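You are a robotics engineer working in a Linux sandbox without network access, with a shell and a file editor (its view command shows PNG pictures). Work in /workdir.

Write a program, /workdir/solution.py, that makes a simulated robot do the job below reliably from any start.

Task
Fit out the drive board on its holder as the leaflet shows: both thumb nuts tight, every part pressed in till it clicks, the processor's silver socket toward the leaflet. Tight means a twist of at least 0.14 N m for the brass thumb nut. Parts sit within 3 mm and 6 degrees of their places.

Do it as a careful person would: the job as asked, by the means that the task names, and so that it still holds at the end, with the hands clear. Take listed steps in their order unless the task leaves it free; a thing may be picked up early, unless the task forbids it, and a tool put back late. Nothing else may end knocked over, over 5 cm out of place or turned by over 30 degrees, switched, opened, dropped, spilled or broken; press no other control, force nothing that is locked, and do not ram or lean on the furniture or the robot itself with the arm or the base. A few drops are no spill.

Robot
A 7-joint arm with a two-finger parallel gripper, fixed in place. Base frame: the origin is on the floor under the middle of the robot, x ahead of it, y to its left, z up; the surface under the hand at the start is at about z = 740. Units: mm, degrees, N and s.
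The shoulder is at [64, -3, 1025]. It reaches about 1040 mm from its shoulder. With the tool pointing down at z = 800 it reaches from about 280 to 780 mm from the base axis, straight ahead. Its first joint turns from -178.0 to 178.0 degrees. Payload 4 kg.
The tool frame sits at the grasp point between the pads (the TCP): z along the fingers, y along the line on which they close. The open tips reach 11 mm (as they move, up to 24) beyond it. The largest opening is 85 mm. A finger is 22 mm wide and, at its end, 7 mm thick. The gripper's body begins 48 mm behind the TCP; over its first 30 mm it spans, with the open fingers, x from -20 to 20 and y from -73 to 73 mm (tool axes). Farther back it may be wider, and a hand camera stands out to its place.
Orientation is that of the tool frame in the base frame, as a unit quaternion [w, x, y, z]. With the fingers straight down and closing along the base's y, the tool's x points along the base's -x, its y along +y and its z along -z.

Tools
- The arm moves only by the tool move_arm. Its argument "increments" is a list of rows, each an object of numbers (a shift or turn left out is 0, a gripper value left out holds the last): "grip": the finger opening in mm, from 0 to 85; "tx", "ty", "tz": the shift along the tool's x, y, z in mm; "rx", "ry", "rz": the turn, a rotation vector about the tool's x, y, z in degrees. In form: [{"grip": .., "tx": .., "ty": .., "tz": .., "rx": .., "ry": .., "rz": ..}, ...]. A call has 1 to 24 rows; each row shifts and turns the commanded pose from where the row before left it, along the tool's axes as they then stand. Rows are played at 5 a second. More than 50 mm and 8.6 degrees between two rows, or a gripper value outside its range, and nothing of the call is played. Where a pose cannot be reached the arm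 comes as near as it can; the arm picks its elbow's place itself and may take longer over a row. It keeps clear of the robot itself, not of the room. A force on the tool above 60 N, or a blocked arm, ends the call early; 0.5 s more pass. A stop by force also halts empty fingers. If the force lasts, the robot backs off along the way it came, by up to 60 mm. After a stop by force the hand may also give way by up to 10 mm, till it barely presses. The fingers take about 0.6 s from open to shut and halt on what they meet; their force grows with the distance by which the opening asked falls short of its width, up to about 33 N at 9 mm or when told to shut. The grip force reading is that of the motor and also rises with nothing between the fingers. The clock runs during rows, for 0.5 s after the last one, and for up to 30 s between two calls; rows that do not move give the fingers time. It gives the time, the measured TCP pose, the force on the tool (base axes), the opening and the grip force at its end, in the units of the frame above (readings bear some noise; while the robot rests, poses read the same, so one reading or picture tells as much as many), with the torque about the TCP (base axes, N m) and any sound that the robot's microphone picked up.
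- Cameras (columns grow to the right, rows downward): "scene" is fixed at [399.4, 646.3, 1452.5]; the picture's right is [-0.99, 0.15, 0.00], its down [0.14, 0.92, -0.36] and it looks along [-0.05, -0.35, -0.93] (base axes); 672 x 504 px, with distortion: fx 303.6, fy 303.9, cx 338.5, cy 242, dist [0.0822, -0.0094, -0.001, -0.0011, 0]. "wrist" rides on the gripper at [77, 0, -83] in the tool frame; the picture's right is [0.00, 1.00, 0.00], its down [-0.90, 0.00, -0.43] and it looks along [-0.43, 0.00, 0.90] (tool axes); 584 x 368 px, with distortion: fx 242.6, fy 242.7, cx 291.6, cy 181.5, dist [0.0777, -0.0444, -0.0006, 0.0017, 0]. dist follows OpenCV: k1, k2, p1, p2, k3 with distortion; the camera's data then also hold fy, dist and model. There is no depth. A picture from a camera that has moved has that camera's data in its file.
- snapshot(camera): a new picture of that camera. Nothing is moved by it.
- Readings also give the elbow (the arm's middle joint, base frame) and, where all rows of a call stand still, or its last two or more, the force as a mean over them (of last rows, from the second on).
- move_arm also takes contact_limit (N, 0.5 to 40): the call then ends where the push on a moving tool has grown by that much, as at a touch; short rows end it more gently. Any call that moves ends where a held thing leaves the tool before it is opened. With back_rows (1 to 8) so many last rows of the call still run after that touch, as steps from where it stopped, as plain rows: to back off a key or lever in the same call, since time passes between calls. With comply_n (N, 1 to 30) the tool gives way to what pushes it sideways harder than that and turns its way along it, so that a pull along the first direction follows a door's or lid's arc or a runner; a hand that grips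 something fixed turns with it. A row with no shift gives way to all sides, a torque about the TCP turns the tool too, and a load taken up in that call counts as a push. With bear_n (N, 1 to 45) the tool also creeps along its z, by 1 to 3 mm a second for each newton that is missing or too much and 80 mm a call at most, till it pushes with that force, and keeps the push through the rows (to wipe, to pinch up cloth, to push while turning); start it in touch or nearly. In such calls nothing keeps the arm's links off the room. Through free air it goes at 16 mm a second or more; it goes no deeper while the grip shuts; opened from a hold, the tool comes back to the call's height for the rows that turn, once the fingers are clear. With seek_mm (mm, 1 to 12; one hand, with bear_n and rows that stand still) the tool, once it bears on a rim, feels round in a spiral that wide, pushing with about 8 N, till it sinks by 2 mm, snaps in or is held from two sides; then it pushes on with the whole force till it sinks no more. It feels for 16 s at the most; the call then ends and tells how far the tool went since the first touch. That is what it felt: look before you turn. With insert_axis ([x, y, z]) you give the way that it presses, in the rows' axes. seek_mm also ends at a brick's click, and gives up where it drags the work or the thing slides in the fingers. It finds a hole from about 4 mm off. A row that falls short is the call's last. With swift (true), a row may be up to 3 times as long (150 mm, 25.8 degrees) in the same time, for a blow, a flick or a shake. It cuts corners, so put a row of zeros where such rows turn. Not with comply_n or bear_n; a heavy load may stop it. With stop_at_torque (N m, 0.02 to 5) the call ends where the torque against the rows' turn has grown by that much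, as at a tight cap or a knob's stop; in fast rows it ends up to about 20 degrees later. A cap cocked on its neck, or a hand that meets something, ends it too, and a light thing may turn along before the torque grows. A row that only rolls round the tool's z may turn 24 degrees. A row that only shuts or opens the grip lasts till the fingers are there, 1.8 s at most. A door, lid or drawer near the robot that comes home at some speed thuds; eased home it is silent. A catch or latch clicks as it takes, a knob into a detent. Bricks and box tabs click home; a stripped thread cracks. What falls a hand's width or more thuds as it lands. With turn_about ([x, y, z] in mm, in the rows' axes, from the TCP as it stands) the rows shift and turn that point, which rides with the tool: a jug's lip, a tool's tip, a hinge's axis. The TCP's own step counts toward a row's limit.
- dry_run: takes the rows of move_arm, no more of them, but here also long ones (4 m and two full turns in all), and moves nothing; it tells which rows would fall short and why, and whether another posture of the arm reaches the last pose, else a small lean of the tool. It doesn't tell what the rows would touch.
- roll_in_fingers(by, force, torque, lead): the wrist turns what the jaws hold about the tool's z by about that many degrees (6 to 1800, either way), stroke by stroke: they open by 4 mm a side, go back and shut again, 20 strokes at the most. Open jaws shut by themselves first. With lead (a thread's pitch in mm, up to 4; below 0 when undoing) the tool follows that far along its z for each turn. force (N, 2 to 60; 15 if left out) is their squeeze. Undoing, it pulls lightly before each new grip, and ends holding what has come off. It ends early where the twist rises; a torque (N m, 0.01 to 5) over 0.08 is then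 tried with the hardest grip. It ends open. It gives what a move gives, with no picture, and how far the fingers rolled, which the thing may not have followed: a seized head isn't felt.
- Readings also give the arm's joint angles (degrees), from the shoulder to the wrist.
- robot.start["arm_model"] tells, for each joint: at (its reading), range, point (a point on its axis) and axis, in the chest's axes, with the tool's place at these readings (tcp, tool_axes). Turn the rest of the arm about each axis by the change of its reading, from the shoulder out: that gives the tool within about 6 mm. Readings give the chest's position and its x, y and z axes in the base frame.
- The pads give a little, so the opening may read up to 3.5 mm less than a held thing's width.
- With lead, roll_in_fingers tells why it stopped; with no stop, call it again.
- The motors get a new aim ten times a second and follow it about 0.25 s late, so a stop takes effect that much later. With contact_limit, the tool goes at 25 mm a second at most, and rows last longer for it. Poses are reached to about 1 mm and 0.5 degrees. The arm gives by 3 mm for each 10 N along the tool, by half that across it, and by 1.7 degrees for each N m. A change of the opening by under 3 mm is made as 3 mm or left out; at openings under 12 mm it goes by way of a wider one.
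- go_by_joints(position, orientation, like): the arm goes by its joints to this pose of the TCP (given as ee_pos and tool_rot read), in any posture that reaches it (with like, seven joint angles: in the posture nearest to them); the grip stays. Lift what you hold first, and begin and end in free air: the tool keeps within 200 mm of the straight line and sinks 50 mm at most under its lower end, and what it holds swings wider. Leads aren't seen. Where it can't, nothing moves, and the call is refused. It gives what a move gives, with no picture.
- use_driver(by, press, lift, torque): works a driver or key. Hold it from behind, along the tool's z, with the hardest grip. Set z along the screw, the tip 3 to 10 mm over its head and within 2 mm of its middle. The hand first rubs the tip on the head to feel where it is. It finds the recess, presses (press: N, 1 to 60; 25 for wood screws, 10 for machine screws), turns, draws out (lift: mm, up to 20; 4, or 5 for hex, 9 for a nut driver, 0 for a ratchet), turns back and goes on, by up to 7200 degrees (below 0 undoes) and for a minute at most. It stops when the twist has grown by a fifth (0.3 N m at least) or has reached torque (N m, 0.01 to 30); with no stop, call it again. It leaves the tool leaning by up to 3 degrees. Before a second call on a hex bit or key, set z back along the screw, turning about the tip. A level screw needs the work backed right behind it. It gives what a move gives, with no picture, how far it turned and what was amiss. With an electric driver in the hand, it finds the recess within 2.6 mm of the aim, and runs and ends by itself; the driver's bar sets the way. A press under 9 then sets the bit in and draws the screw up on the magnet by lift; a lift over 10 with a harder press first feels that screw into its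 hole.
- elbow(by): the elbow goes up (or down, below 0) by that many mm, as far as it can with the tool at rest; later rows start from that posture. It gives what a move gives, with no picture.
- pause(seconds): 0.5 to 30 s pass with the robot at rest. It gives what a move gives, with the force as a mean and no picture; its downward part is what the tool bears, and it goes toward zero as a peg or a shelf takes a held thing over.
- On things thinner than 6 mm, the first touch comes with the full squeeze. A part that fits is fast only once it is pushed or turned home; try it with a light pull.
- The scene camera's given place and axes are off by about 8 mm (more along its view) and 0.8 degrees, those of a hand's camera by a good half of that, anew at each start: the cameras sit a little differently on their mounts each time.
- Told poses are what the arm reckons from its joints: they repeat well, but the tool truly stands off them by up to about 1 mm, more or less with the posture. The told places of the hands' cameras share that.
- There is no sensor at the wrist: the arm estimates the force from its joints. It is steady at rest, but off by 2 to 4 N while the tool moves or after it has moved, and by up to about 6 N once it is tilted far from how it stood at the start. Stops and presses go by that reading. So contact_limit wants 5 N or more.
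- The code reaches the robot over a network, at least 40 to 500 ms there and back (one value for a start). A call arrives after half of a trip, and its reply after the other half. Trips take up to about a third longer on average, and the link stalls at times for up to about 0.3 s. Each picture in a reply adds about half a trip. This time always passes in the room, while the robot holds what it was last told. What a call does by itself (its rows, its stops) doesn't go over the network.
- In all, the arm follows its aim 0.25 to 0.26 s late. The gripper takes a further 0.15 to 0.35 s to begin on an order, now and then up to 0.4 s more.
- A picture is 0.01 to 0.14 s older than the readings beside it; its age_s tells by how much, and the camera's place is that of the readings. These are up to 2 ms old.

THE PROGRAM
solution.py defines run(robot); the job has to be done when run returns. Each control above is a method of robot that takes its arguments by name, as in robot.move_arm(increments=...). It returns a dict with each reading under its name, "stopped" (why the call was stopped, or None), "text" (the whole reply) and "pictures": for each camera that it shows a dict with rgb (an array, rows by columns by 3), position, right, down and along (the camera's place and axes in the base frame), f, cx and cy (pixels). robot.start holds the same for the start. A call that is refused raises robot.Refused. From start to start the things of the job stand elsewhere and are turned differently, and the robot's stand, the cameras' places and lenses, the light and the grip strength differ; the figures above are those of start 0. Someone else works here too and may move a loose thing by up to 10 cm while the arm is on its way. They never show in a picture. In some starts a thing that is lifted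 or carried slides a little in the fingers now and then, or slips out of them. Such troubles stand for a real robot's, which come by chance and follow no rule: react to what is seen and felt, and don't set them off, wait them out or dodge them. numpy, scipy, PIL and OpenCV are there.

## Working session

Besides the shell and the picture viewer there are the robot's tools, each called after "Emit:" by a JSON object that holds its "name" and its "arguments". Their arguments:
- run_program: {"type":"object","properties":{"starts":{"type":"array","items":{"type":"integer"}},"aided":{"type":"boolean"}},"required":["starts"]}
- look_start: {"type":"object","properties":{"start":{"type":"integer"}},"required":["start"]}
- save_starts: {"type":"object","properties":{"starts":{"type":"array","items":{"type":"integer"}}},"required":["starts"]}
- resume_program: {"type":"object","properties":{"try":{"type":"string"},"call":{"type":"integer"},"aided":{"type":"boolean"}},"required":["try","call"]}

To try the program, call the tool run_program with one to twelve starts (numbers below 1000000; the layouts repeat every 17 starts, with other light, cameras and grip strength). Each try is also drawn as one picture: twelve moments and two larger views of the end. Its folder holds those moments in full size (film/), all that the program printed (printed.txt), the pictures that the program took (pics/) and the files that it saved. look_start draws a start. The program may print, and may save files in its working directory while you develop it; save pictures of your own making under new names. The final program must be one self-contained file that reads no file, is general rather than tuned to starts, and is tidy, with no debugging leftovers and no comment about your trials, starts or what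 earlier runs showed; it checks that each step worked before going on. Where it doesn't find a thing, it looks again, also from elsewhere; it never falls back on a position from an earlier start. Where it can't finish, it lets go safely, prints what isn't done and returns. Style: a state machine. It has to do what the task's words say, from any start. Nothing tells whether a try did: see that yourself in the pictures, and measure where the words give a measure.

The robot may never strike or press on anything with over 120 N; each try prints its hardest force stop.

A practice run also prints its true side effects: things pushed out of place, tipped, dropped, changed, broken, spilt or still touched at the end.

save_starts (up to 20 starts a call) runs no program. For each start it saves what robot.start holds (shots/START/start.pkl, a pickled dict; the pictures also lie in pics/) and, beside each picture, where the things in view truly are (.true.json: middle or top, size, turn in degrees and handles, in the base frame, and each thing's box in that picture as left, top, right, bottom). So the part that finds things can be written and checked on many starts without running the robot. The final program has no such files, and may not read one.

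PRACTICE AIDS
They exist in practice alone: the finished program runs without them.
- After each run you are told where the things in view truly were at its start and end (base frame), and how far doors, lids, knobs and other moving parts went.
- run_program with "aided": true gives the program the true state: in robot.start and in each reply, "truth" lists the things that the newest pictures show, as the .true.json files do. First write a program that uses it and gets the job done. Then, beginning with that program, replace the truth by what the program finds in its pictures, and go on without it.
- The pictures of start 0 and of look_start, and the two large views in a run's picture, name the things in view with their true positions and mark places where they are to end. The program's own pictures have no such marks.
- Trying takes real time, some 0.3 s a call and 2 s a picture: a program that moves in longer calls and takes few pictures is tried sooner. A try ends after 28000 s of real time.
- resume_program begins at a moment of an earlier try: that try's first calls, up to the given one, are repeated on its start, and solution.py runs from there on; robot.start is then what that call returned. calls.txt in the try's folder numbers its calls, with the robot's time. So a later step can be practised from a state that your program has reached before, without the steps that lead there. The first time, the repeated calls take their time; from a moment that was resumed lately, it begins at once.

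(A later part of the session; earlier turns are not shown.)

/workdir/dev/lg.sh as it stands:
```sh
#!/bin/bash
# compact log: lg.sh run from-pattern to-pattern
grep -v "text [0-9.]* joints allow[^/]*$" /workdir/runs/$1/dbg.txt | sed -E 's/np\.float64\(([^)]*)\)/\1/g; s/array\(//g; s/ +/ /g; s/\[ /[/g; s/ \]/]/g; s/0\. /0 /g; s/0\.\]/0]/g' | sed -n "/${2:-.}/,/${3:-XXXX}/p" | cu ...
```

```bash
cd /workdir/dev; cat lg2.sh; for s in 54 52; do echo == $s; W=130 ./lg2.sh 061_start$s; done
```

```text
#!/bin/bash
W=${W:-140} /workdir/dev/lg.sh "$@" | grep -v "^ insert\|^ roll\|^ push\|slide\|^ gripped\|align share\|heard snap\|^ lay_board\|^ leave_on\|dropped on purpose\|recover\|^ table\|^ pins\|refit (\|^ holder\|survey board\|measure_holder"
== 54
[126] plan board: FIT c10 w30 lean -15>-15 from [737.82 371.95] to [670.01 97.79]
Fitted: board
 v28 want thumb nut at [760.5 -37.65]: ('red driver', 0.4, 'up', [-0.97, 0 , -0.22]))
 v29 want thumb nut at [771.86 132.2]: ('fuse', 0.43, 'up', [-1., 0., 0]))
 v30 want thumb nut at [578.55 -70.97]: ('white driver', 0.52, 'up', [-0.97, 0 , -0.22]))
 v31 want thumb nut at [828.94 -59.44]: ('thumb nut', 0.12, 'up', [0., 0., 1.]))
[213] plan first thumb nut: put c15 w20.7 lean -50>-50 from [829.07 -59.38] to [668.91 676.06]
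 v34 want thumb nut at [671.9 676.67]: ('relay', 0.78, 'up', [-1., 0., 0]))
 v37 want thumb nut at [756. 229.04]: ('purple driver', 0.48, 'up', [-0.97, 0 , -0.22]))
 v43 want thumb nut at [509.8 159.17]: ('thumb nut', 0.16, 'up', [0., 0., 1.]))
 second [0.15, 0.27] [0 0 1.] err [-0.15 2.45 0.03] yaw -115.0 tilt 0
[287] plan first thumb nut: FIT c-3 w21 lean -0>-0 from [509.85 159.45] to [618.07 174.48]
Fitted: first thumb nut
 v51 want processor at [504.44 24.57]: ('processor', 0.36, 'up', [0., 0., 1.]))
[571] plan processor: put c19 w44.2 lean -50>-50 from [504.33 24.49] to [672.52 679.1]
 v54 want processor at [682.52 681.01]: ('processor', 0.98, 'up', [0., 0., 1.]))
 v57 want processor at [540.69 110.08]: ('buzzer', 0.05, 'up', [0., 0., 1.]))
 v59 want processor at [465.03 -51.79]: ('knob', 0.08, 'up', [0., 0., 1.]))
 v60 want processor at [464.69 -53.07]: ('knob', 0.07, 'up', [0., 0., 1.]))
 v90 want processor at [755.02 229.3]: ('purple driver', 0.42, 'up', [-0.97, 0 , -0.22]))
 short 798.5 [1.74 2.18 -1.66 -0.05 0.22 0.14] [598.9 424.18 804.15] [44.0, 57.6, 14.0, 59.8, -14.5, 54.8, 8.2] [38.24 57.58 0 59.
 v109 want processor at [771.11 132.93]: ('fuse', 0.19, 'up', [-1., 0., 0]))
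 v113 want processor at [539.69 108.74]: ('buzzer', 0.06, 'up', [0., 0., 1.]))
 v115 want processor at [755.65 229.56]: ('purple driver', 0.5, 'up', [-0.97, 0 , -0.22]))
 v118 want processor at [915.63 318.48]: ('processor', 1.13, 'up', [0., 0., 1.]))
Giving up: the processor is not to be seen
Fitted: processor
 v123 want red driver at [760.17 -35.78]: ('red driver', 0.4, 'up', [-0.97, 0 , -0.22]))
[913] plan red driver: put c18 w20.3 lean -50>-50 from [761.61 -40.96] to [679.88 685.26]
 text 935.2 stopped in row 1: the force on the tool changed by as much as was asked; the commanded pose now lies on the row's line
 v126 want red driver at [681.44 685.78]: ('relay', 1.25, 'up', [-1., 0., 0]))
 v129 want red driver at [651.06 -108.16]: ('relay', 0.23, 'up', [-1., 0., 0]))
 v130 want red driver at [898.63 271.87]: ('relay', 1.29, 'up', [-1., 0., 0]))
 v132 want red driver at [902.34 319.83]: ('terminal block', 1.16, 'up', [0., -1., 0]))
 v133 want red driver at [890.95 317.51]: ('terminal block', 1.08, 'up', [0., -1., 0]))
 v136 want red driver at [754.53 229.]: ('purple driver', 0.4, 'up', [-0.97, 0 , -0.22]))
 v150 want red driver at [874.57 220.59]: ('white driver', 1.78, 'up', [-0.97, 0 , -0.22]))
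 v158 want red driver at [887.56 304.08]: ('terminal block', 1.16, 'up', [0., -1., 0]))
Giving up: the red driver is not to be seen
Fitted: red driver
 v195 want buzzer at [540.49 110.15]: ('buzzer', 0.04, 'up', [0., 0., 1.]))
[1200] plan buzzer: put c18 w16.8 lean -50>-50 from [540.49 110.23] to [678.95 687.21]
 v198 want buzzer at [686.76 694.01]: ('red driver', 0.83, 'up', [-0.97, 0 , -0.22]))
 v201 want buzzer at [893.6 321.22]: ('terminal block', 0.92, 'up', [0., -1., 0]))
 v202 want buzzer at [919.75 326.09]: ('terminal block', 1.05, 'up', [0., -1., 0]))
 v203 want buzzer at [886.13 299.74]: ('terminal block', 1.13, 'up', [0., -1., 0]))
 POSTURE 1296.0 [188.48 363.91 986.45] [32.4 12.3 -45.1 109.2 12.1 53.5 -12.4] [71. 8. 0 110 0 52. -1.]
 v228 want buzzer at [755.89 229.7]: ('purple driver', 0.41, 'up', [-0.97, 0 , -0.22]))
 v230 want buzzer at [886.12 270.33]: ('terminal block', 1.15, 'up', [0., -1., 0]))
 v270 want buzzer at [755.59 229.67]: ('purple driver', 0.48, 'up', [-0.97, 0 , -0.22]))
Giving up: the buzzer is not to be seen
Fitted: buzzer
 v290 want relay at [651.38 -107.67]: ('relay', 0.24, 'up', [-1., 0., 0]))
[1533] plan relay: put c20 w18.8 lean -50>-50 from [650.9 -114.02] to [686.22 692.79]
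 text 1561.6 stopped in row 1: the force on the tool changed by as much as was asked; the commanded pose now lies on the row's lin
 v293 want relay at [665.14 692.57]: ('relay', 0.85, 'up', [-1., 0., 0]))
 v296 want relay at [911. 321.]: ('terminal block', 1.31, 'up', [0., -1., 0]))
 v297 want relay at [919.65 328.22]: ('terminal block', 1.04, 'up', [0., -1., 0]))
 v298 want relay at [888.62 309.75]: ('white driver', 1.13, 'up', [-0.97, 0 , -0.22]))
 v318 want relay at [887.15 259.54]: ('terminal block', 1.03, 'up', [0., -1., 0]))
Giving up: the relay is not to be seen
Fitted: relay
 v362 want fuse at [771.39 133.53]: ('fuse', 0.21, 'up', [-1., 0., 0]))
 no far put
 no far put
[1791] plan fuse: put c11 w18.8 lean 10>10 from [769.99 137.86] to [702.15 -58.45]
 v365 want fuse at [699.17 -60.82]: ('fuse', 0.15, 'up', [-1., 0., 0]))
[1815] plan fuse: FIT c-0 w18.8 lean 42>-48 from [702.86 -58.28] to [668.5 26.42]
Fitted: fuse
 v372 want terminal block at [605.03 -156.45]: ('terminal block', 0.19, 'up', [0., -1., 0]))
[1901] plan first terminal block: put c33 w22.0 lean -50>-50 from [601.94 -157.11] to [690.56 695.69]
 text 1919.0 stopped in row 7: the held thing left the tool; the commanded pose is now the measured one
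Interrupted: stopped in row 7: the held thing left the tool; the commanded pose is now the measured one
 opening 0.0 [644.71 -85.46 815.81]
 v375 stray (1.02, [9.77, -0.24, 13.53]), 'tilt', 18, 'err [33. 253.51 27.94] yaw 112.0 tilt 90') 7s
 v381 want terminal block at [636.63 -162.13]: ('terminal block', 0.16, 'up', [0., -1., 0]))
 second [0.16, 0.37] [0 -1. 0] err [0.49 2.53 0] yaw 112.0 tilt 90
[1977] plan first terminal block: put c21 w22.0 lean 10>10 from [633.63 -163.66] to [662.55 -78.24]
 v385 want terminal block at [660.07 -80.36]: ('terminal block', 0.11, 'up', [0., -1., 0]))
[2013] plan first terminal block: put c8 w20.7 lean 44>-46 from [662.93 -78.42] to [660 -80]
 v388 want terminal block at [660.23 -79.36]: ('terminal block', 0.35, 'up', [0., 0., 1.]))
[2048] plan first terminal block: FIT c-1 w11.9 lean -0>-0 from [660.11 -78.95] to [625.15 130.17]
Interrupted: the first terminal block has slid in the fingers
 opening 12.0 [627.33 175.12 839.79]
 v392 want terminal block at [659.49 -79.5]: ('terminal block', 0.35, 'up', [0., 0., 1.]))
[2080] plan first terminal block: FIT c-1 w11.9 lean -0>-0 from [659.75 -79.06] to [625.15 130.17]
Fitted: first terminal block
 v399 want knob at [464.34 -50.97]: ('knob', 0.09, 'up', [0., 0., 1.]))
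[2153] plan knob: put c24 w18.5 lean -50>-50 from [464.79 -51.59] to [692.33 702.07]
 short 2162.4 [1.39 2.01 -2.01 0.06 -0.06 -0.12] [488.45 -140.78 802.05] [-45.2, 65.6, -17.2, 67.0, -15.7, 87.9, 143.7] [-37. 63.9
 text 2182.4 stopped in row 1: the force on the tool changed by as much as was asked; the commanded pose now lies on the row's lin
 v402 want knob at [692.33 702.07]: ('red driver', 1.26, 'up', [-0.97, 0 , -0.22]))
 v405 want knob at [897. 326.]: ('terminal block', 0.93, 'up', [0., -1., 0]))
 v406 want knob at [897. 250]: ('white driver', 1.2, 'up', [-0.97, 0 , -0.22]))
 v407 want knob at [889. 130]: ('white driver', 1.26, 'up', [-0.97, 0 , -0.22]))
 v408 want knob at [529. -120]: ('terminal block', 0.49, 'up', [0., -1., 0]))
 v409 want knob at [276. 122.]: ('white driver', 1.32, 'up', [-0.97, 0 , -0.22]))
 v410 want knob at [280 17.]: ('white driver', 1.07, 'up', [-0.97, 0 , -0.22]))
 v411 want knob at [896. -32.]: ('white driver', 1.32, 'up', [-0.97, 0 , -0.22]))
 v412 want knob at [887. 23.]: ('terminal block', 1.22, 'up', [0., -1., 0]))
 v413 want knob at [278. -179.]: ('white driver', 1.24, 'up', [-0.97, 0 , -0.22]))
 v414 want knob at [692. -223.]: ('terminal block', 1.03, 'up', [0., -1., 0]))
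 v415 want knob at [719. -223.]: ('terminal block', 1.04, 'up', [0., -1., 0]))
 v416 want knob at [214. -130]: ('white driver', 1.37, 'up', [-0.97, 0 , -0.22]))
 POSTURE 2303.8 [257.3 -82.9 919.47] [40.4 -0.1 53.8 134.5 10.3 50.1 -123.6] [-12. 1. 0 133. 10 50 -125.]
 v417 want knob at [676. -349.]: ('white driver', 0.91, 'up', [-0.97, 0 , -0.22]))
 v418 want knob at [609. -345.]: ('white driver', 1.26, 'up', [-0.97, 0 , -0.22]))
 v419 want knob at [725. -269.]: ('processor', 1.04, 'up', [0., 0., 1.]))
 v420 want knob at [600 -389.]: ('white driver', 1.85, 'up', [-0.97, 0 , -0.22]))
 v433 want knob at [756. 222.]: ('white driver', 0.75, 'up', [-0.97, 0 , -0.22]))
 v434 want knob at [858. 258.]: ('knob', 1.33, 'up', [-1., 0., 0]))
 v435 want knob at [672. 479.]: ('knob', 2.61, 'up', [-1., 0., 0]))
 v436 want knob at [896. 325.]: ('white driver', 1.24, 'up', [-0.97, 0 , -0.22]))
 v437 want knob at [473. 468.]: ('knob', 2.86, 'up', [-1., 0., 0]))
 v438 want knob at [679. 541.]: ('knob', 3.34, 'up', [-1., 0., 0]))
 v439 want knob at [674. 292.]: ('knob', 2.61, 'up', [-1., 0., 0]))
 v440 want knob at [859. 308.]: ('knob', 1.41, 'up', [-1., 0., 0]))
 v441 want knob at [747. 24.]: ('knob', 1.57, 'up', [-1., 0., 0]))
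 v442 want knob at [744. 152.]: ('knob', 2.06, 'up', [-1., 0., 0]))
 v443 want knob at [861. 82.]: ('knob', 1.39, 'up', [-1., 0., 0]))
 v444 want knob at [715. 199.]: ('knob', 2.66, 'up', [0., 0., 1.]))
 v445 want knob at [480 9.]: ('knob', 3.81, 'up', [-1., 0., 0]))
 v446 want knob at [785. 44.]: ('knob', 2.34, 'up', [-1., 0., 0]))
 v447 want knob at [370 257.]: ('knob', 2.5, 'up', [-1., 0., 0]))
 v448 want knob at [711. -8.]: ('knob', 1.16, 'up', [-1., 0., 0]))
 v449 want knob at [596. 51.]: ('knob', 3.73, 'up', [-1., 0., 0]))
 v450 want knob at [777. -2.]: ('knob', 2.37, 'up', [-1., 0., 0]))
 v451 want knob at [373. 230]: ('knob', 2.52, 'up', [-1., 0., 0]))
 v452 want knob at [858. 127.]: ('knob', 1.67, 'up', [-1., 0., 0]))
 v453 want knob at [369. 173.]: ('knob', 1.94, 'up', [-1., 0., 0]))
 v454 want knob at [565. -67.]: ('knob', 1.46, 'up', [-1., 0., 0]))
 short 2555.0 [-1.53 -2.04 -2.3 0.31 -0.23 -0.1] [650.21 458.69 833.94] [30.0, 61.5, 12.0, 55.3, -51.6, 58.1, -89.2] [25.47 61.5 0
 v464 want knob at [646. 462.]: ('knob', 2.19, 'up', [-1., 0., 0]))
 v465 want knob at [674. 538.]: ('knob', 3.97, 'up', [-1., 0., 0]))
 v466 want knob at [896. 327.]: ('white driver', 1.15, 'up', [-0.97, 0 , -0.22]))
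 v467 want knob at [757. 230]: ('purple driver', 0.17, 'up', [-0.97, 0 , -0.22]))
 v468 want knob at [860 194.]: ('knob', 1.34, 'up', [-1., 0., 0]))
 v469 want knob at [747. 151.]: ('knob', 2.24, 'up', [-1., 0., 0]))
 v470 want knob at [860 249.]: ('knob', 1.31, 'up', [-1., 0., 0]))
 v471 want knob at [861. 298.]: ('knob', 1.36, 'up', [-1., 0., 0]))
 v472 want knob at [684. 199.]: ('knob', 1.89, 'up', [0., 0., 1.]))
 v473 want knob at [714. 199.]: ('knob', 2.29, 'up', [0., 0., 1.]))
 v474 want knob at [744. 30]: ('knob', 1.67, 'up', [-1., 0., 0]))
 v475 want knob at [629. -8.]: ('knob', 1.25, 'up', [-1., 0., 0]))
 v476 want knob at [786. 44.]: ('knob', 2.77, 'up', [-1., 0., 0]))
 v477 want knob at [862. 92.]: ('knob', 1.43, 'up', [-1., 0., 0]))
 v478 want knob at [676. -8.]: ('knob', 1.09, 'up', [-1., 0., 0]))
 v479 want knob at [710 -8.]: ('knob', 1.2, 'up', [-1., 0., 0]))
 v480 want knob at [744. 71.]: ('knob', 2.27, 'up', [-1., 0., 0]))
 v481 want knob at [595. 33.]: ('knob', 4.41, 'up', [-1., 0., 0]))
 v482 want knob at [579. -72.]: ('white driver', 0.34, 'up', [-0.97, 0 , -0.22]))
 v483 want knob at [978. 332.]: ('knob', 1.41, 'up', [0., 0., 1.]))
 v484 want knob at [788. -88.]: ('knob', 2.13, 'up', [-1., 0., 0]))
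 v485 want knob at [892. 138.]: ('terminal block', 1.09, 'up', [0., -1., 0]))
 v486 want knob at [528. -123.]: ('terminal block', 0.46, 'up', [0., -1., 0]))
 v487 want knob at [277. 121.]: ('white driver', 1.18, 'up', [-0.97, 0 , -0.22]))
 v488 want knob at [874. -70]: ('knob', 1.21, 'up', [-1., 0., 0]))
 v489 want knob at [779. 2.]: ('knob', 1.67, 'up', [-1., 0., 0]))
 v490 want knob at [280 17.]: ('knob', 1.18, 'up', [0., 0., 1.]))
 v491 want knob at [363. -77.]: ('knob', 3.43, 'up', [-1., 0., 0]))
Giving up: the knob is not to be seen
Fitted: knob
elbows 144 [21.3 16.25 0.22] [64.4 53.8 1.19]
[2732 v492] finish 
All steps are done.
end t 2737.9 cpu 383
== 52
[117] plan board: FIT c0 w16 lean -0>-0 from [472.35 275.13] to [669.54 196.05]
Fitted: board
 v28 want thumb nut at [842.26 382.71]: ('thumb nut', 0.08, 'up', [0., 0., 1.]))
[168] plan first thumb nut: put c14 w20.7 lean -50>-50 from [841.12 382.31] to [668.71 676.36]
 v31 want thumb nut at [670.78 678.76]: ('thumb nut', 0.08, 'up', [0., 0., 1.]))
[203] plan first thumb nut: put c11 w20.7 lean -40>-40 from [669.57 677.45] to [600 420]
 v34 want thumb nut at [599.8 420.5]: ('thumb nut', 0.08, 'up', [0., 0., 1.]))
[234] plan first thumb nut: FIT c-4 w21 lean -0>-0 from [599.77 420.54] to [618.26 272.68]
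Fitted: first thumb nut
 v41 want processor at [469.19 135.95]: ('processor', 0.31, 'up', [0., 0., 1.]))
[513] plan processor: put c24 w17.8 lean -50>-50 from [469.53 135.91] to [672.74 680.32]
 v44 want processor at [672.98 679.5]: ('processor', 0.31, 'up', [0., 0., 1.]))
[549] plan processor: put c22 w17.8 lean -50>-50 from [673.22 680.45] to [600.55 419.53]
 v47 want processor at [599.82 418.72]: ('processor', 0.63, 'up', [0., 0., 1.]))
[577] plan processor: FIT c0 w17.8 lean -0>0 from [600.26 419.02] to [670.8 263.04]
Fitted: processor
 v54 want red driver at [749.31 195.73]: ('red driver', 0.4, 'up', [-0.97, 0 , -0.22]))
 no far put
 no far put
[668] plan red driver: put c25 w24.4 lean -10>-10 from [751.78 200.47] to [762.82 63.67]
 v57 want red driver at [758.94 57.75]: ('red driver', 0.32, 'up', [-0.97, 0 , -0.22]))
[701] plan red driver: put c13 w20.3 lean 44>-59 from [762.23 61.95] to [760 0]
 v60 want red driver at [761.29 2.76]: ('red driver', 0.26, 'up', [0., 0., 1.]))
[733] plan red driver: FIT c2 w10 lean -0>0 from [761.25 2.92] to [706.55 240.62]
Fitted: red driver
 v67 want buzzer at [553.4 152.26]: ('knob', 0.07, 'up', [0., 0., 1.]))
 v68 want buzzer at [499.83 18.24]: ('buzzer', 0.03, 'up', [0., 0., 1.]))
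[803] plan buzzer: put c20 w16.8 lean -50>-50 from [499.82 18.25] to [678.75 687.51]
 short 840.3 [3.46 -0.2 -2.32 -0.17 0.01 -0.12] [675.24 677.38 793.43] [38.8, 78.8, -3.9, 32.9, -43.7, 32.0, 64.4] [39.87 78.68 0 
 short 842.9 [-2.67 -1.29 1.26 -0.13 -0.02 -0.21] [673.84 676.58 786.43] [38.6, 79.2, -4.6, 33.3, -43.8, 31.3, 65.2] [39.88 78.99 
 v71 want buzzer at [680.53 689.4]: ('buzzer', 0.07, 'up', [0., 0., 1.]))
[862] plan buzzer: put c19 w16.8 lean 40>40 from [678.73 687.27] to [600 420]
Interrupted: the buzzer's pins do not show
 opening 16.7 [647.06 400.38 859.82]
 v77 want buzzer at [681.91 689.72]: ('buzzer', 0.07, 'up', [0., 0., 1.]))
[924] plan buzzer: put c20 w16.8 lean 40>40 from [680.08 687.57] to [600 420]
Interrupted: the buzzer's pins do not show
 opening 16.7 [647.27 400.14 859.94]
 v83 want buzzer at [682.83 689.82]: ('buzzer', 0.07, 'up', [0., 0., 1.]))
[988] plan buzzer: put c20 w16.8 lean 40>40 from [681.01 687.74] to [600 420]
Interrupted: the buzzer's pins do not show
 opening 16.7 [647.19 400.06 860.45]
 v89 want buzzer at [683.8 689.54]: ('buzzer', 0.07, 'up', [0., 0., 1.]))
[1050] plan buzzer: put c22 w16.8 lean 40>40 from [681.87 687.45] to [600 420]
Interrupted: the buzzer's pins do not show
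 opening 16.7 [647.26 399.78 860.16]
 v95 want buzzer at [684.01 689.5]: ('buzzer', 0.07, 'up', [0., 0., 1.]))
[1112] plan buzzer: put c22 w16.8 lean 40>40 from [682.18 687.41] to [600 420]
Interrupted: the buzzer's pins do not show
 opening 16.7 [647.64 400.49 860.14]
 v101 want buzzer at [684.14 690.34]: ('buzzer', 0.07, 'up', [0., 0., 1.]))
[1176] plan buzzer: put c22 w16.8 lean 40>40 from [682.39 688.23] to [600 420]
[1221] plan buzzer: FIT c-1 w17 lean -0>0 from [600 420] to [669.13 226.77]
Fitted: buzzer
 v113 want relay at [462.47 67.21]: ('relay', 0.15, 'up', [-1., 0., 0]))
[1291] plan relay: put c35 w21.9 lean -50>-50 from [467.66 70.67] to [686.04 689.4]
 v116 want relay at [679.19 694.19]: ('relay', 0.07, 'up', [-1., 0., 0]))
[1336] plan relay: put c34 w21.9 lean 40>40 from [685.04 689.86] to [584.35 479.89]
 v119 want relay at [577.77 480.11]: ('relay', 0.18, 'up', [-1., 0., 0]))
[1374] plan relay: put c7 w18.8 lean -46>44 from [584.55 480.23] to [600 420]
 v122 want relay at [599.1 420.53]: ('relay', 0.12, 'up', [0., 0., 1.]))
[1407] plan relay: FIT c-2 w18.8 lean -0>-0 from [599.27 420.56] to [667.66 154.72]
Fitted: relay
 v129 want fuse at [657.15 386.18]: ('thumb nut', 0.09, 'up', [0., 0., 1.]))
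 v130 want fuse at [814.35 195.99]: ('fuse', 0.2, 'up', [-1., 0., 0]))
[1487] plan fuse: put c26 w18.8 lean -50>-50 from [813.75 190.63] to [684.54 692.45]
 v133 want fuse at [686.22 697.46]: ('fuse', 0.13, 'up', [-1., 0., 0]))
[1523] plan fuse: put c23 w18.8 lean -50>-50 from [685.54 693.63] to [541.72 437.98]
 v136 want fuse at [538.71 441.89]: ('fuse', 0.24, 'up', [-1., 0., 0]))
[1557] plan fuse: FIT c-1 w18.8 lean 42>-48 from [541.44 438.58] to [667.86 124.95]
Fitted: fuse
 v143 want terminal block at [674. 36.27]: ('terminal block', 0.1, 'up', [0., -1., 0]))
[1640] plan first terminal block: put c23 w20.7 lean -50>-50 from [675.99 33.6] to [691.43 700.27]
 v146 want terminal block at [688.48 698.49]: ('terminal block', 0.05, 'up', [0., -1., 0]))
[1681] plan first terminal block: put c9 w20.7 lean -46>44 from [691.53 700.05] to [600 420]
 v149 want terminal block at [599.95 420.05]: ('terminal block', 0.1, 'up', [0., 0., 1.]))
[1707] plan first terminal block: FIT c-1 w11.9 lean -0>-0 from [599.84 420.41] to [624.52 228.35]
Fitted: first terminal block
 v156 want knob at [553.24 152.33]: ('knob', 0.07, 'up', [0., 0., 1.]))
[1770] plan knob: put c21 w18.5 lean -50>-50 from [553.42 152.05] to [692.13 702.37]
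 short 1791.5 [6.8 -1.94 -4.31 0.24 0.08 0.45] [682.24 698.91 797.21] [53.1, 80.6, -4.4, 27.9, 44.3, 30.4, -52.8] [54.2 80.55 0 27
 short 1792.9 [-7.64 1.13 3.53 -0.33 -0.43 -0.28] [680.94 694.61 781.11] [53.4, 81.4, -3.5, 28.4, 44.7, 30.0, -53.6] [54.26 81.49 
 v159 want knob at [692.13 702.37]: ('knob', 0.06, 'up', [0., 0., 1.]))
[1822] plan knob: put c18 w18.5 lean -50>-50 from [693.41 703.35] to [600 420]
 v162 want knob at [600 420]: ('knob', 0.04, 'up', [0., 0., 1.]))
[1857] plan knob: FIT c-2 w18.7 lean -0>-0 from [600.04 420.18] to [626.8 154.7]
Fitted: knob
elbows 92 [25.2 16.5 0.32] [65.7 39. 1.27]
[1894 v166] finish 
All steps are done.
end t 1900.4 cpu 188
```

```bash
cd /workdir/dev; for s in 57 75; do echo == $s; W=120 ./lg2.sh 061_start$s | grep -v "^ v.* want"; done; grep -h "pins" ../runs/061_start{52,75}/dbg.txt | head -30; cat src/66_recognise.py
```

```text
== 57
[137] plan board: FIT c2 w30 lean 0>-0 from [498.14 308.81] to [571.07 94.73]
Fitted: board
[216] plan first thumb nut: put c15 w20.7 lean -50>-50 from [750.64 28.32] to [669.01 676.36]
[285] plan first thumb nut: put c19 w20.7 lean -50>-50 from [669. 677.45] to [600 440]
[345] plan first thumb nut: FIT c-4 w21 lean -0>-0 from [599.66 440.51] to [519.33 170.66]
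Fitted: first thumb nut
[632] plan processor: put c37 w45.9 lean -50>-50 from [538.81 -126.85] to [672.26 680.8]
[684] plan processor: put c39 w45.9 lean -50>-50 from [673.34 681.14] to [580.2 480.7]
[720] plan processor: FIT c2 w17.8 lean -0>0 from [579.54 481.13] to [572.4 160.83]
 text 749.6 stopped in row 12: the held thing left the tool; the commanded pose is now the measured one
Interrupted: stopped in row 12: the held thing left the tool; the commanded pose is now the measured one
 opening 0.0 [597.25 339.88 804.11]
 v50 stray (1.54, [4.95, 10.34, 18.61]), 'tilt', 73, 'err [-18.19 -278.11 31.48] yaw -156.0 tilt 0') 11s
 second [0.38, 0.94] [0 0 1.] err [1.12 -0.51 0] yaw -156.0 tilt 0
[792] plan processor: FIT c0 w17.8 lean -0>0 from [599.82 368.15] to [572.4 160.83]
Fitted: processor
[882] plan red driver: put c31 w24.4 lean -50>-50 from [622.59 -77.64] to [673.62 687.93]
[928] plan red driver: put c37 w24.4 lean -50>-50 from [672.13 690.3] to [579.77 484.62]
 POSTURE 952.1 [570.04 479.42 764.34] [84.7 69.7 46.1 86.7 18.7 10.8 -87.8] [60 61. 0 86. 90 40 -134.]
[970] plan red driver: put c13 w20.3 lean 44>-59 from [580.54 484.68] to [580 420]
Interrupted: the fingers did not close on the red driver
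 opening 0.0 [580.7 463.54 765.57]
 v70 stray (1.05, [6.39, -5.17, 17.47]), 'tilt', 172, 'err [41.42 -382.82 30.02] yaw -86.0 tilt 103') 10s
 second [0.24, 0.66] [-0.97 0 -0.22] err [1.07 -0.13 0.38] yaw -86.0 tilt 103
[1046] plan red driver: put c13 w20.3 lean 44>-59 from [524.79 475.49] to [520 460]
 text 1065.7 stopped in row 22: the held thing left the tool; the commanded pose is now the measured one
Interrupted: stopped in row 22: the held thing left the tool; the commanded pose is now the measured one
 opening 10.1 [461.57 412.3 813.26]
 v80 stray (1.03, [6.22, -5.23, 18.18]), 'tilt', 174, 'err [90.36 -227.64 30.73] yaw -80.0 tilt 103') 11s
 second [0.28, 0.72] [-0.97 0 -0.22] err [1.48 -0.49 0.38] yaw -80.0 tilt 103
[1125] plan red driver: put c14 w20.3 lean 44>-59 from [477.28 310.95] to [540 320]
[1157] plan red driver: FIT c2 w10 lean -0>0 from [540 320.22] to [608.56 138.61]
Fitted: red driver
[1238] plan buzzer: put c16 w16.8 lean -50>-50 from [637.78 221.16] to [679.05 687.51]
[1304] plan buzzer: put c16 w16.8 lean 40>40 from [680.15 687.01] to [620 420]
[1370] plan buzzer: FIT c-1 w17 lean -0>0 from [620 420] to [570.35 124.61]
Fitted: buzzer
 no far put
 no far put
[1458] plan relay: put c10 w18.8 lean 44>-46 from [372.99 -120.11] to [500 -120]
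[1491] plan relay: FIT c-1 w18.8 lean -0>-0 from [500.24 -119.92] to [569.29 52.66]
Fitted: relay
 POSTURE 1578.9 [414.08 93.22 956.58] [82.1 -4.1 52.7 140.8 63.4 21.6 -84.9] [28. -1. 0 139. 58. 19. -80]
[1597] plan fuse: put c24 w18.8 lean -50>-50 from [728.03 211.16] to [686.65 697.43]
 POSTURE 1604.8 [687.26 141.12 791.37] [-36.4 71. -53.6 93.2 5.6 12.3 72.2] [-7. 56. 0 94. -87. 44. 139.]
[1644] plan fuse: put c23 w18.8 lean -50>-50 from [686.8 697.8] to [578.74 482.33]
[1679] plan fuse: FIT c-1 w18.8 lean 42>-48 from [579.55 482.14] to [569.5 22.62]
Fitted: fuse
 POSTURE 1750.5 [413.18 93.34 955.82] [91.3 -5. 60.2 141.2 66.6 23.5 -88.8] [29. -1. 0 140 60 19. -83.]
[1780] plan first terminal block: put c36 w22.0 lean -50>-50 from [472.05 8.89] to [691.87 697.3]
 short 1817.3 [11.54 1.73 -7.16 -0.27 0.7 -0.31] [686.83 690.1 802.14] [42.9, 78.0, 1.9, 33.2, -43.2, 26.0, 53.0] [42.42
 short 1818.9 [-10.78 -1.44 6.07 0.4 -0.6 0.34] [682.13 687.7 776.54] [42.8, 79.9, 1.7, 32.7, -43.2, 26.2, 52.8] [42.4 8
[1839] plan first terminal block: put c35 w22.0 lean -50>-50 from [692.09 697.41] to [583.1 479.92]
[1887] plan first terminal block: put c7 w20.7 lean 44>-46 from [582.8 478.86] to [580 420]
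[1923] plan first terminal block: FIT c-1 w11.9 lean -0>0 from [580.16 420.25] to [526.18 126.66]
 text 2006.5 stopped in row 1: the force on the tool changed by as much as was asked; the commanded pose now lies on the
Fitted: first terminal block
 POSTURE 2035.4 [413.78 92.73 954.76] [86.3 -4.3 56.9 141.3 65.6 21.5 -87.2] [28. -1. 0 140 59. 18. -82.]
[2056] plan knob: put c20 w18.5 lean -50>-50 from [608.48 -123.76] to [692.43 702.37]
 text 2081.5 stopped in row 19: the held thing left the tool; the commanded pose is now the measured one
Interrupted: stopped in row 19: the held thing left the tool; the commanded pose is now the measured one
 opening 0.0 [732.12 253.74 802.41]
 v152 stray (1.19, [9.46, -0.47, 19.84]), 'tilt', 84, 'err [-163.91 -155.94 29.61] yaw 3.0 tilt 90') 5s
 second [0.47, 0.55] [-1. 0 0] err [-0.09 0.31 -0.77] yaw 3.0 tilt 90
[2146] plan knob: put c10 w18.5 lean -0>-0 from [734.63 233.35] to [723.89 173.02]
[2191] plan knob: put c7 w18.5 lean -0>-0 from [716.72 186.28] to [699.4 127.97]
[2227] plan knob: put c7 w18.5 lean -46>44 from [700.27 127.41] to [700 120]
[2255] plan knob: FIT c-2 w18.7 lean -0>-0 from [700.03 120.43] to [528.56 52.53]
Fitted: knob
elbows 100 [26.6 16.65 0.3] [68.1 60.2 1.4]
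[2335 v172] finish 
All steps are done.
end t 2341.3 cpu 363
== 75
[133] plan board: FIT c0 w16 lean -1>-0 from [529.88 346.83] to [569.73 96.34]
Fitted: board
 POSTURE 180.9 [409.95 97.45 959.71] [84. -5.3 52.6 140.7 63.9 23.6 -86.6] [29. -2. 0 139. 57. 20 -81.]
[202] plan first thumb nut: put c15 w20.7 lean -50>-50 from [647.46 -92.34] to [668.81 676.26]
[250] plan first thumb nut: put c21 w20.7 lean 40>40 from [667.22 676.73] to [600 440]
[293] plan first thumb nut: FIT c-4 w21 lean -0>-0 from [599.81 440.26] to [518.02 172.37]
Fitted: first thumb nut
 short 584.9 [-1.95 -2.39 0.7 0.21 -0.13 -0.21] [592.94 595.69 855.49] [40.2, 59.6, -20.0, 55.1, 26.0, 38.6, -14.1] [48.
[588] plan processor: put c28 w17.8 lean -50>-50 from [476.13 -53.27] to [672.79 680.33]
 short 615.6 [1.74 3.2 1.62 -0.28 0.06 0.22] [659.3 669.16 789.32] [52.2, 74.3, -7.6, 45.1, 66.1, 26.6, -74.9] [54.82 73
[638] plan processor: put c25 w17.8 lean 40>40 from [673.81 681.26] to [620.53 419.51]
[675] plan processor: FIT c0 w17.8 lean -0>0 from [620.13 420.09] to [570.9 162.39]
Fitted: processor
 POSTURE 749.4 [409.35 96.01 960.59] [82.3 -5.5 51.2 140.5 62.3 23.8 -84.4] [29. -2. 0 139. 55. 20 -78.]
[780] plan red driver: put c32 w24.4 lean -50>-50 from [520.81 -47.99] to [677.04 679.33]
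[827] plan red driver: put c48 w24.4 lean -50>-50 from [677.3 679.82] to [584.63 480.06]
[880] plan red driver: put c13 w20.3 lean 44>-59 from [584.99 481.49] to [580 420]
[917] plan red driver: FIT c1 w10 lean -0>0 from [580.02 419.99] to [607.12 140.34]
Fitted: red driver
[1008] plan buzzer: put c22 w16.8 lean -50>-50 from [562.21 -189.16] to [678.85 687.41]
[1084] plan buzzer: put c16 w16.8 lean 40>40 from [679. 687.63] to [620 420]
Interrupted: the buzzer's pins do not show
 opening 16.8 [661.48 402.28 855.6]
[1202] plan buzzer: put c16 w16.8 lean 40>40 from [678.71 687.05] to [620 420]
Interrupted: the buzzer's pins do not show
 opening 16.8 [662.15 403.07 857.13]
[1319] plan buzzer: put c16 w16.8 lean 40>40 from [678.15 687.29] to [620 420]
Interrupted: the buzzer's pins do not show
 opening 16.8 [662.51 402.54 856.72]
[1433] plan buzzer: put c16 w16.8 lean 40>40 from [678.75 687.37] to [620 420]
Interrupted: the buzzer's pins do not show
 opening 16.8 [661.46 402.72 857.01]
[1546] plan buzzer: put c16 w16.8 lean 40>40 from [679.36 688.3] to [620 420]
Interrupted: the buzzer's pins do not show
 opening 16.8 [661.83 402.69 857.28]
[1662] plan buzzer: put c16 w16.8 lean 40>40 from [680.26 688.97] to [620 420]
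Interrupted: the buzzer's pins do not show
 heard thud 1732.5
Fitted: buzzer
[1758] plan relay: put c27 w18.8 lean -50>-50 from [674.51 79.58] to [680.57 687.09]
[1805] plan relay: put c26 w18.8 lean -50>-50 from [679.38 688.18] to [542.64 436.54]
[1846] plan relay: put c6 w18.8 lean 44>-46 from [542.79 436.25] to [540 380]
[1883] plan relay: FIT c-2 w18.8 lean -0>-0 from [540.39 379.47] to [568.35 54.3]
Fitted: relay
 POSTURE 1951.6 [410.28 97.46 961.25] [80.9 -5.2 49.7 140.4 62.2 23.6 -84.] [29. -2. 0 139. 55. 20 -78.]
[1983] plan fuse: put c44 w24.1 lean -50>-50 from [600.77 -173.59] to [688.19 694.79]
[2031] plan fuse: put c43 w24.1 lean -50>-50 from [689.07 695.27] to [582.13 478.42]
[2071] plan fuse: FIT c-1 w18.8 lean 42>-48 from [581.99 478.38] to [568.1 24.33]
Fitted: fuse
 POSTURE 2145.1 [409.01 97.34 961.67] [84.6 -5.8 52.5 140.4 62.7 24.9 -85.5] [30 -2. 0 139. 55. 21. -79.]
 no far put
 no far put
[2174] plan first terminal block: put c11 w20.7 lean 10>10 from [364.22 -23.03] to [458.06 -37.58]
[2203] plan first terminal block: put c10 w20.7 lean 44>-46 from [458.96 -37.22] to [520 -60]
[2231] plan first terminal block: FIT c-1 w11.9 lean -0>-0 from [519.15 -59.79] to [525.02 127.98]
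 text 2307.6 stopped in row 1: the force on the tool changed by as much as was asked; the commanded pose now lies on the
Fitted: first terminal block
 POSTURE 2335.8 [409.48 97.48 960.38] [88.5 -6.2 56.3 140.6 64. 24.9 -86.4] [29. -2. 0 139. 55. 20 -79.]
[2355] plan knob: put c24 w18.5 lean -50>-50 from [417.98 143.67] to [692.23 702.27]
 short 2379.8 [1.26 3.12 1.1 -0.21 -0.07 0.11] [685.38 694.71 789.49] [51.6, 81.6, -10.8, 27.4, 52.8, 31.8, -55.2] [53.9
[2410] plan knob: put c18 w18.5 lean -50>-50 from [692.41 703.58] to [520 460]
[2447] plan knob: FIT c-2 w18.7 lean -0>-0 from [519.93 460.09] to [527.05 54.81]
Fitted: knob
elbows 122 [24. 16.65 0.3] [63.2 56.3 11.62]
[2501 v166] finish 
All steps are done.
end t 2506.4 cpu 773
   pins 52 0.65 err -1
   pins 54 0.68 err 1
   pins 52 0.7 err -1
Interrupted: the buzzer's pins do not show
   pins 52 0.69 err 0
   pins 56 0.67 err 4
   pins 50 0.67 err -2
Interrupted: the buzzer's pins do not show
   pins 52 0.63 err 0
   pins 54 0.65 err 2
   pins 52 0.68 err 0
Interrupted: the buzzer's pins do not show
   pins 100 0.6 err 49
   pins 56 0.62 err 5
   pins 50 0.63 err -1
Interrupted: the buzzer's pins do not show
   pins 52 0.69 err 1
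   pins 52 0.64 err 1
   pins 50 0.68 err -1
Interrupted: the buzzer's pins do not show
   pins 52 0.66 err 2
   pins 50 0.65 err 0
   pins 50 0.78 err 0
   pins 146 0.67 err 3
   pins 146 0.59 err 3
   pins 144 0.7 err 1
Interrupted: the buzzer's pins do not show
   pins 56 0.68 err 4
   pins 54 0.65 err 2
   pins 56 0.71 err 4
# ---------------------------------------------------------------------------
# Recognising a part on the table
# ---------------------------------------------------------------------------

FLAT = np.eye(6)[[0, 1, 5]]
Match = namedtuple("Match", "flaw kind pose")


def on_end(pose):
    return abs(pose[2, 2]) > 0.99


def freedom_on_table(kind, pose):
    return FLAT[:2] if kind.is_round and on_end(pose) else FLAT


def surroundings(sight, shape, spot, radius, fine):
    cube = np.array(list(itertools.product((-radius, radius), (-radius, radius), (0, 20))))
    return Patch(sight, shape, shift(spot), 3, fine, cube)


def polish(views, bodies, kind, pose):
    """Fits a part that rests on the table to the views."""
    patches = [Patch(view.sight(bodies), kind.shape, pose, 11) for view in views]
    patches = [patch for patch in patches if patch.usable]
    return refine(patches, pose, freedom_on_table(kind, pose), (4, 3, 2.5, 2, 1.5, 1.5))[0] if patches else pose


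def judge(views, bodies, spot, entries):
    """Matches for (kind, pose) entries, the best first.

    The flaw is the share of the thing's colours left unexplained, plus the share of its detail outside the outline."""
    flaws, away = np.zeros(len(entries)), shift(spot + 2000 * X)
    for view in views:
        patches = [surroundings(view.sight(bodies), kind.shape, spot, 27, 3) for kind, _ in entries]
        first = patches[0]
        if not first.usable:
            return []
        first.compare(away, 0)
        covered = first.window.cut(view.silhouette([(kind.shape, pose) for kind, pose in entries]))
        busy = first.window.cut(view.busy) & first.open
        background = fill_in(first.image, first.open & ~grown(busy, 1.5), 2.5)
        _, labels = cv2.connectedComponents((covered | busy).astype(np.uint8))
        region = grown(np.isin(labels, labels[covered]), 2.5) & grown(covered, 10)
        grey = first.image.mean(2)
        detail = np.clip(abs(cv2.GaussianBlur(grey, (0, 0), 0.7) - cv2.GaussianBlur(grey, (0, 0), 1.8)) - 0.012, 0, 0.03)
        detail *= region & ~grown(~first.open, 2)

        def misfit(patch, pose):
            patch.background = background
            patch.compare(pose)
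            return np.log1p(patch.errors[region.ravel()]).sum()

        bare = misfit(first, away) + 1
        for index, (patch, (_, pose)) in enumerate(zip(patches, entries)):
            flaws[index] += misfit(patch, pose) / bare + detail[~grown(patch.cover > 0.3, 3)].sum() / (detail.sum() + 0.1)
    return sorted((Match(flaw / len(views), *entry) for flaw, entry in zip(flaws, entries)), key=lambda match: match.flaw)


def likely_poses(view, bodies, kind, spot, rests, count):
    """The poses of a part of that kind, lying near the spot on one of these sides, that suit the picture best."""
    sight = view.sight(bodies)
    soft = sight._replace(image=cv2.GaussianBlur(sight.image, (0, 0), 1.4), blur=np.hypot(sight.blur, 1.4))
    patch = surroundings(soft, kind.shape, spot, norm(kind.shape.high - kind.shape.low) / 2 + 3, 2)
    if not patch.usable:
        return []
    patch.background = fill_in(patch.window.cut(sight.image), ~grown(patch.window.cut(view.busy), 2), 4)
    found = []
    for rest in rests:
        span = 360 if not on_end(rest) else 1 if kind.is_round else 360 // kind.turns
        trials = []
        for yaw in range(0, span, 30):
            pose = shift(spot) @ turn(Z, yaw) @ rest
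            pose, _ = refine([patch], pose, freedom_on_table(kind, pose), (None,) * 4)
            trials.append((patch.compare(pose), pose))
        distinct = []
        for _, pose in sorted(trials, key=lambda trial: trial[0]):
            if len(distinct) < count and all(norm(difference(pose, other)[3:]) > 25 for other in distinct):
                distinct.append(pose)
        found += [(kind, polish([view], bodies, kind, pose)) for pose in distinct]
    return found


def recognise(view, bodies, spot, kind, rivals, expected=None, handled=False):
    """Matches for what lies at a spot, the best first: a part of that kind on any side, or a rival on its usual side.

    A part that has not been handled yet is unlikely to lie on another side."""
    entries = (likely_poses(view, bodies, kind, spot, kind.rests[:2], 3) + likely_poses(view, bodies, kind, spot, kind.rests[2:], 1)
               + [entry for rival in rivals for entry in likely_poses(view, bodies, rival, spot, rival.rests[:1], 1)])
    if expected is not None:
        entries.append((kind, polish([view], bodies, kind, expected)))
    matches = judge([view], bodies, spot, entries) if entries else []
    return sorted(matches, key=lambda match: match.flaw * (1 if lies_as_usual(match) else 1.15 if handled else 1.6))


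def lies_as_usual(match):
    return match.kind.slant(match.pose) < 5 or match.kind.same_side(match.pose, match.kind.rests[0])


def fingers_at(opening):
    tip = tip_reach(opening)
    return Shape([box("finger", 2 * PAD, (side * opening / 2, side * (opening / 2 + 6.5)), (tip - 37.5, tip)) for side in (-1, 1)])


def held_pose(view, shape, hold, opening):
    """Fits a held part's pose in the tool's frame, for a slide and a tilt between the pads."""
    sight = Sight(1.7 * view.image, view.lens, inverse(view.optics.mount), view.optics.blur, [(fingers_at(opening), np.eye(4))])
    return refine([Patch(sight, shape, hold, 16)], hold, np.eye(6)[[0, 1, 4]], (8, 6, 5, 4, 3, 2, 1.5, 1.5), (2, 30, 0.5))[0]


def turn_of_pins(view, hold, opening):
    """The turn of a held buzzer about its axis, from the dark lines of its pins, and how well these match (up to 1)."""
    optics, yaws = view.optics, np.arange(0, 180, 2)
    eye = inverse(optics.mount)
    pose = eye @ held_pose(view, BUZZER, hold, opening)
    window = Window(optics.lens, optics.lens.project(carry(pose, BUZZER.corners)), 6, optics.blur)

    def cover(bodies, materials):
        names = [name for shape, _ in bodies for name in shape.materials]
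        return window.coverage(bodies, *drawing_order(bodies))[..., 1:] @ np.isin(names, materials).astype(np.float32)

    pins = [cover([(THIN_PINNED_BUZZER, pose @ turn(Z, yaw))], ["steel"]) for yaw in yaws]
    solid = cover([(BUZZER, pose), (fingers_at(opening), eye)], ["black", "gold", "finger"])
    free = (~grown(solid > 0.5, 1.5)).astype(np.float32)
    zone = grown(np.max(pins, axis=0) > 0.05, 1) & (free > 0)

    def lines(image):
        level = cv2.GaussianBlur(image * free, (0, 1), 2.5) / (cv2.GaussianBlur(free, (0, 1), 2.5) + 1e-6)
        return unit((image - level)[zone])

    dark = -window.cut(view.image).mean(2)
    templates = np.array([lines(drawn) for drawn in pins])
    matches = np.max([templates @ lines(cv2.warpAffine(dark, np.float32([[1, 0, across], [0, 1, along]]), dark.shape[::-1],
                                                       flags=cv2.INTER_CUBIC, borderMode=cv2.BORDER_REPLICATE))
                      - 0.05 * across ** 2 for across in np.linspace(-1, 1, 9) for along in (-1, -0.5, 0, 0.5, 1)], axis=0)
    return yaws[matches.argmax()], matches.max()
```

```bash
cd /workdir/dev; grep -n -A12 "^\[970\]" ../runs/061_start57/dbg.txt | cut -c1-200; grep -h "   pins" ../runs/04[689]_start*/dbg.txt ../runs/058_start*/dbg.txt | awk '{print $3, $5}' | sort -n | tr '\n' ';'; grep -h "plan buzzer: put" ../runs/04[689]_start*/dbg.txt ../runs/058_start*/dbg.txt | awk '{print $8}' | sort | uniq -c; awk '$2>=960 && $2<=1000' ../runs/061_start57/calls.txt | head; head -5 ../runs/061_start57/calls.txt | cut -c1-200
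```

```text
83:[970] plan red driver: put c13 w20.3 lean 44>-59 from [580.54 484.68] to [580. 420.]
84-   v69 refit (array([ 0.03, -0.11, -0.12,  0.22,  0.  ,  0.05]), 'err [0.67 0.17 0.38] yaw -86.0 tilt 103') flaw 0.25
85-Interrupted: the fingers did not close on the red driver
86-   opening 0.0 [580.7  463.54 765.57]
87-[985 v70] recover red driver
88-   v70 stray (1.05, array([ 6.39, -5.17, 17.47]), 'tilt', 172, 'err [  41.42 -382.82   30.02] yaw -86.0 tilt 103') 10s
89-   v76 want red driver at [525.32 470.18]: ('red driver', np.float64(0.27), 'up', array([-0.97,  0.  , -0.22]))
90-   second [0.24, 0.66] [-0.97  0.   -0.22] err [ 1.07 -0.13  0.38] yaw -86.0 tilt 103
91-[1046] plan red driver: put c13 w20.3 lean 44>-59 from [524.79 475.49] to [520. 460.]
92-   v79 refit (array([ 0.02, -0.02, -0.08,  0.23,  0.  ,  0.05]), 'err [ 1.03 -0.05  0.38] yaw -86.0 tilt 103') flaw 0.21
93-   gripped 20.3 41 [ 0.22  0.   -0.38  0.    0.05  0.  ]
94-   text 1065.7 stopped in row 22: the held thing left the tool; the commanded pose is now the measured one
95-Interrupted: stopped in row 22: the held thing left the tool; the commanded pose is now the measured one
0.79 -3;0.8 -2;0.82 -7;0.84 5;0.85 0;0.86 -2;0.86 1;0.88 2;0.89 -1;0.89 -2;0.9 -1;0.9 -2;0.9 -3;0.9 0;0.9 0;0.9 0;0.9 1;0.9 1;0.91 -1;0.91 -3;0.91 0;0.91 1;0.92 -1;0.92 -2;0.92 0;0.92 0;0.92 1;0.93 -1;0.93 -1;0.93 -1;0.93 -2;0.93 0;0.93 0;0.93 0;0.94 -1;0.94 -1;0.94 0;0.94 0;0.94 1;0.94 1;0.95 -1;0.95 -2;0.95 0;0.95 0;0.95 1;0.95 2;0.95 5;0.96 -1;0.96 -1;0.96 -1;0.96 -1;0.96 -2;0.96 -3;0.96 0;0.96 0;0.96 1;0.96 3;0.97 -1;0.97 -2;0.97 0;0.97 0;0.97 3;0.98 -1;0.98 1;      9 -0>-0
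      1 -10>-10
      8 -46>44
      2 10>10
     69 30>30
     15 44>-46
330 960.4 s go_by_joints
331 962.6 s move_arm
332 963.0 s snapshot
333 970.0 s move_arm
334 970.2 s snapshot
335 976.7 s move_arm
336 978.1 s move_arm
337 978.4 s snapshot
338 980.3 s move_arm
339 982.2 s move_arm
1 0.9 s move_arm
2 8.9 s go_by_joints
3 11.7 s move_arm
4 12.0 s snapshot
5 16.1 s move_arm
```

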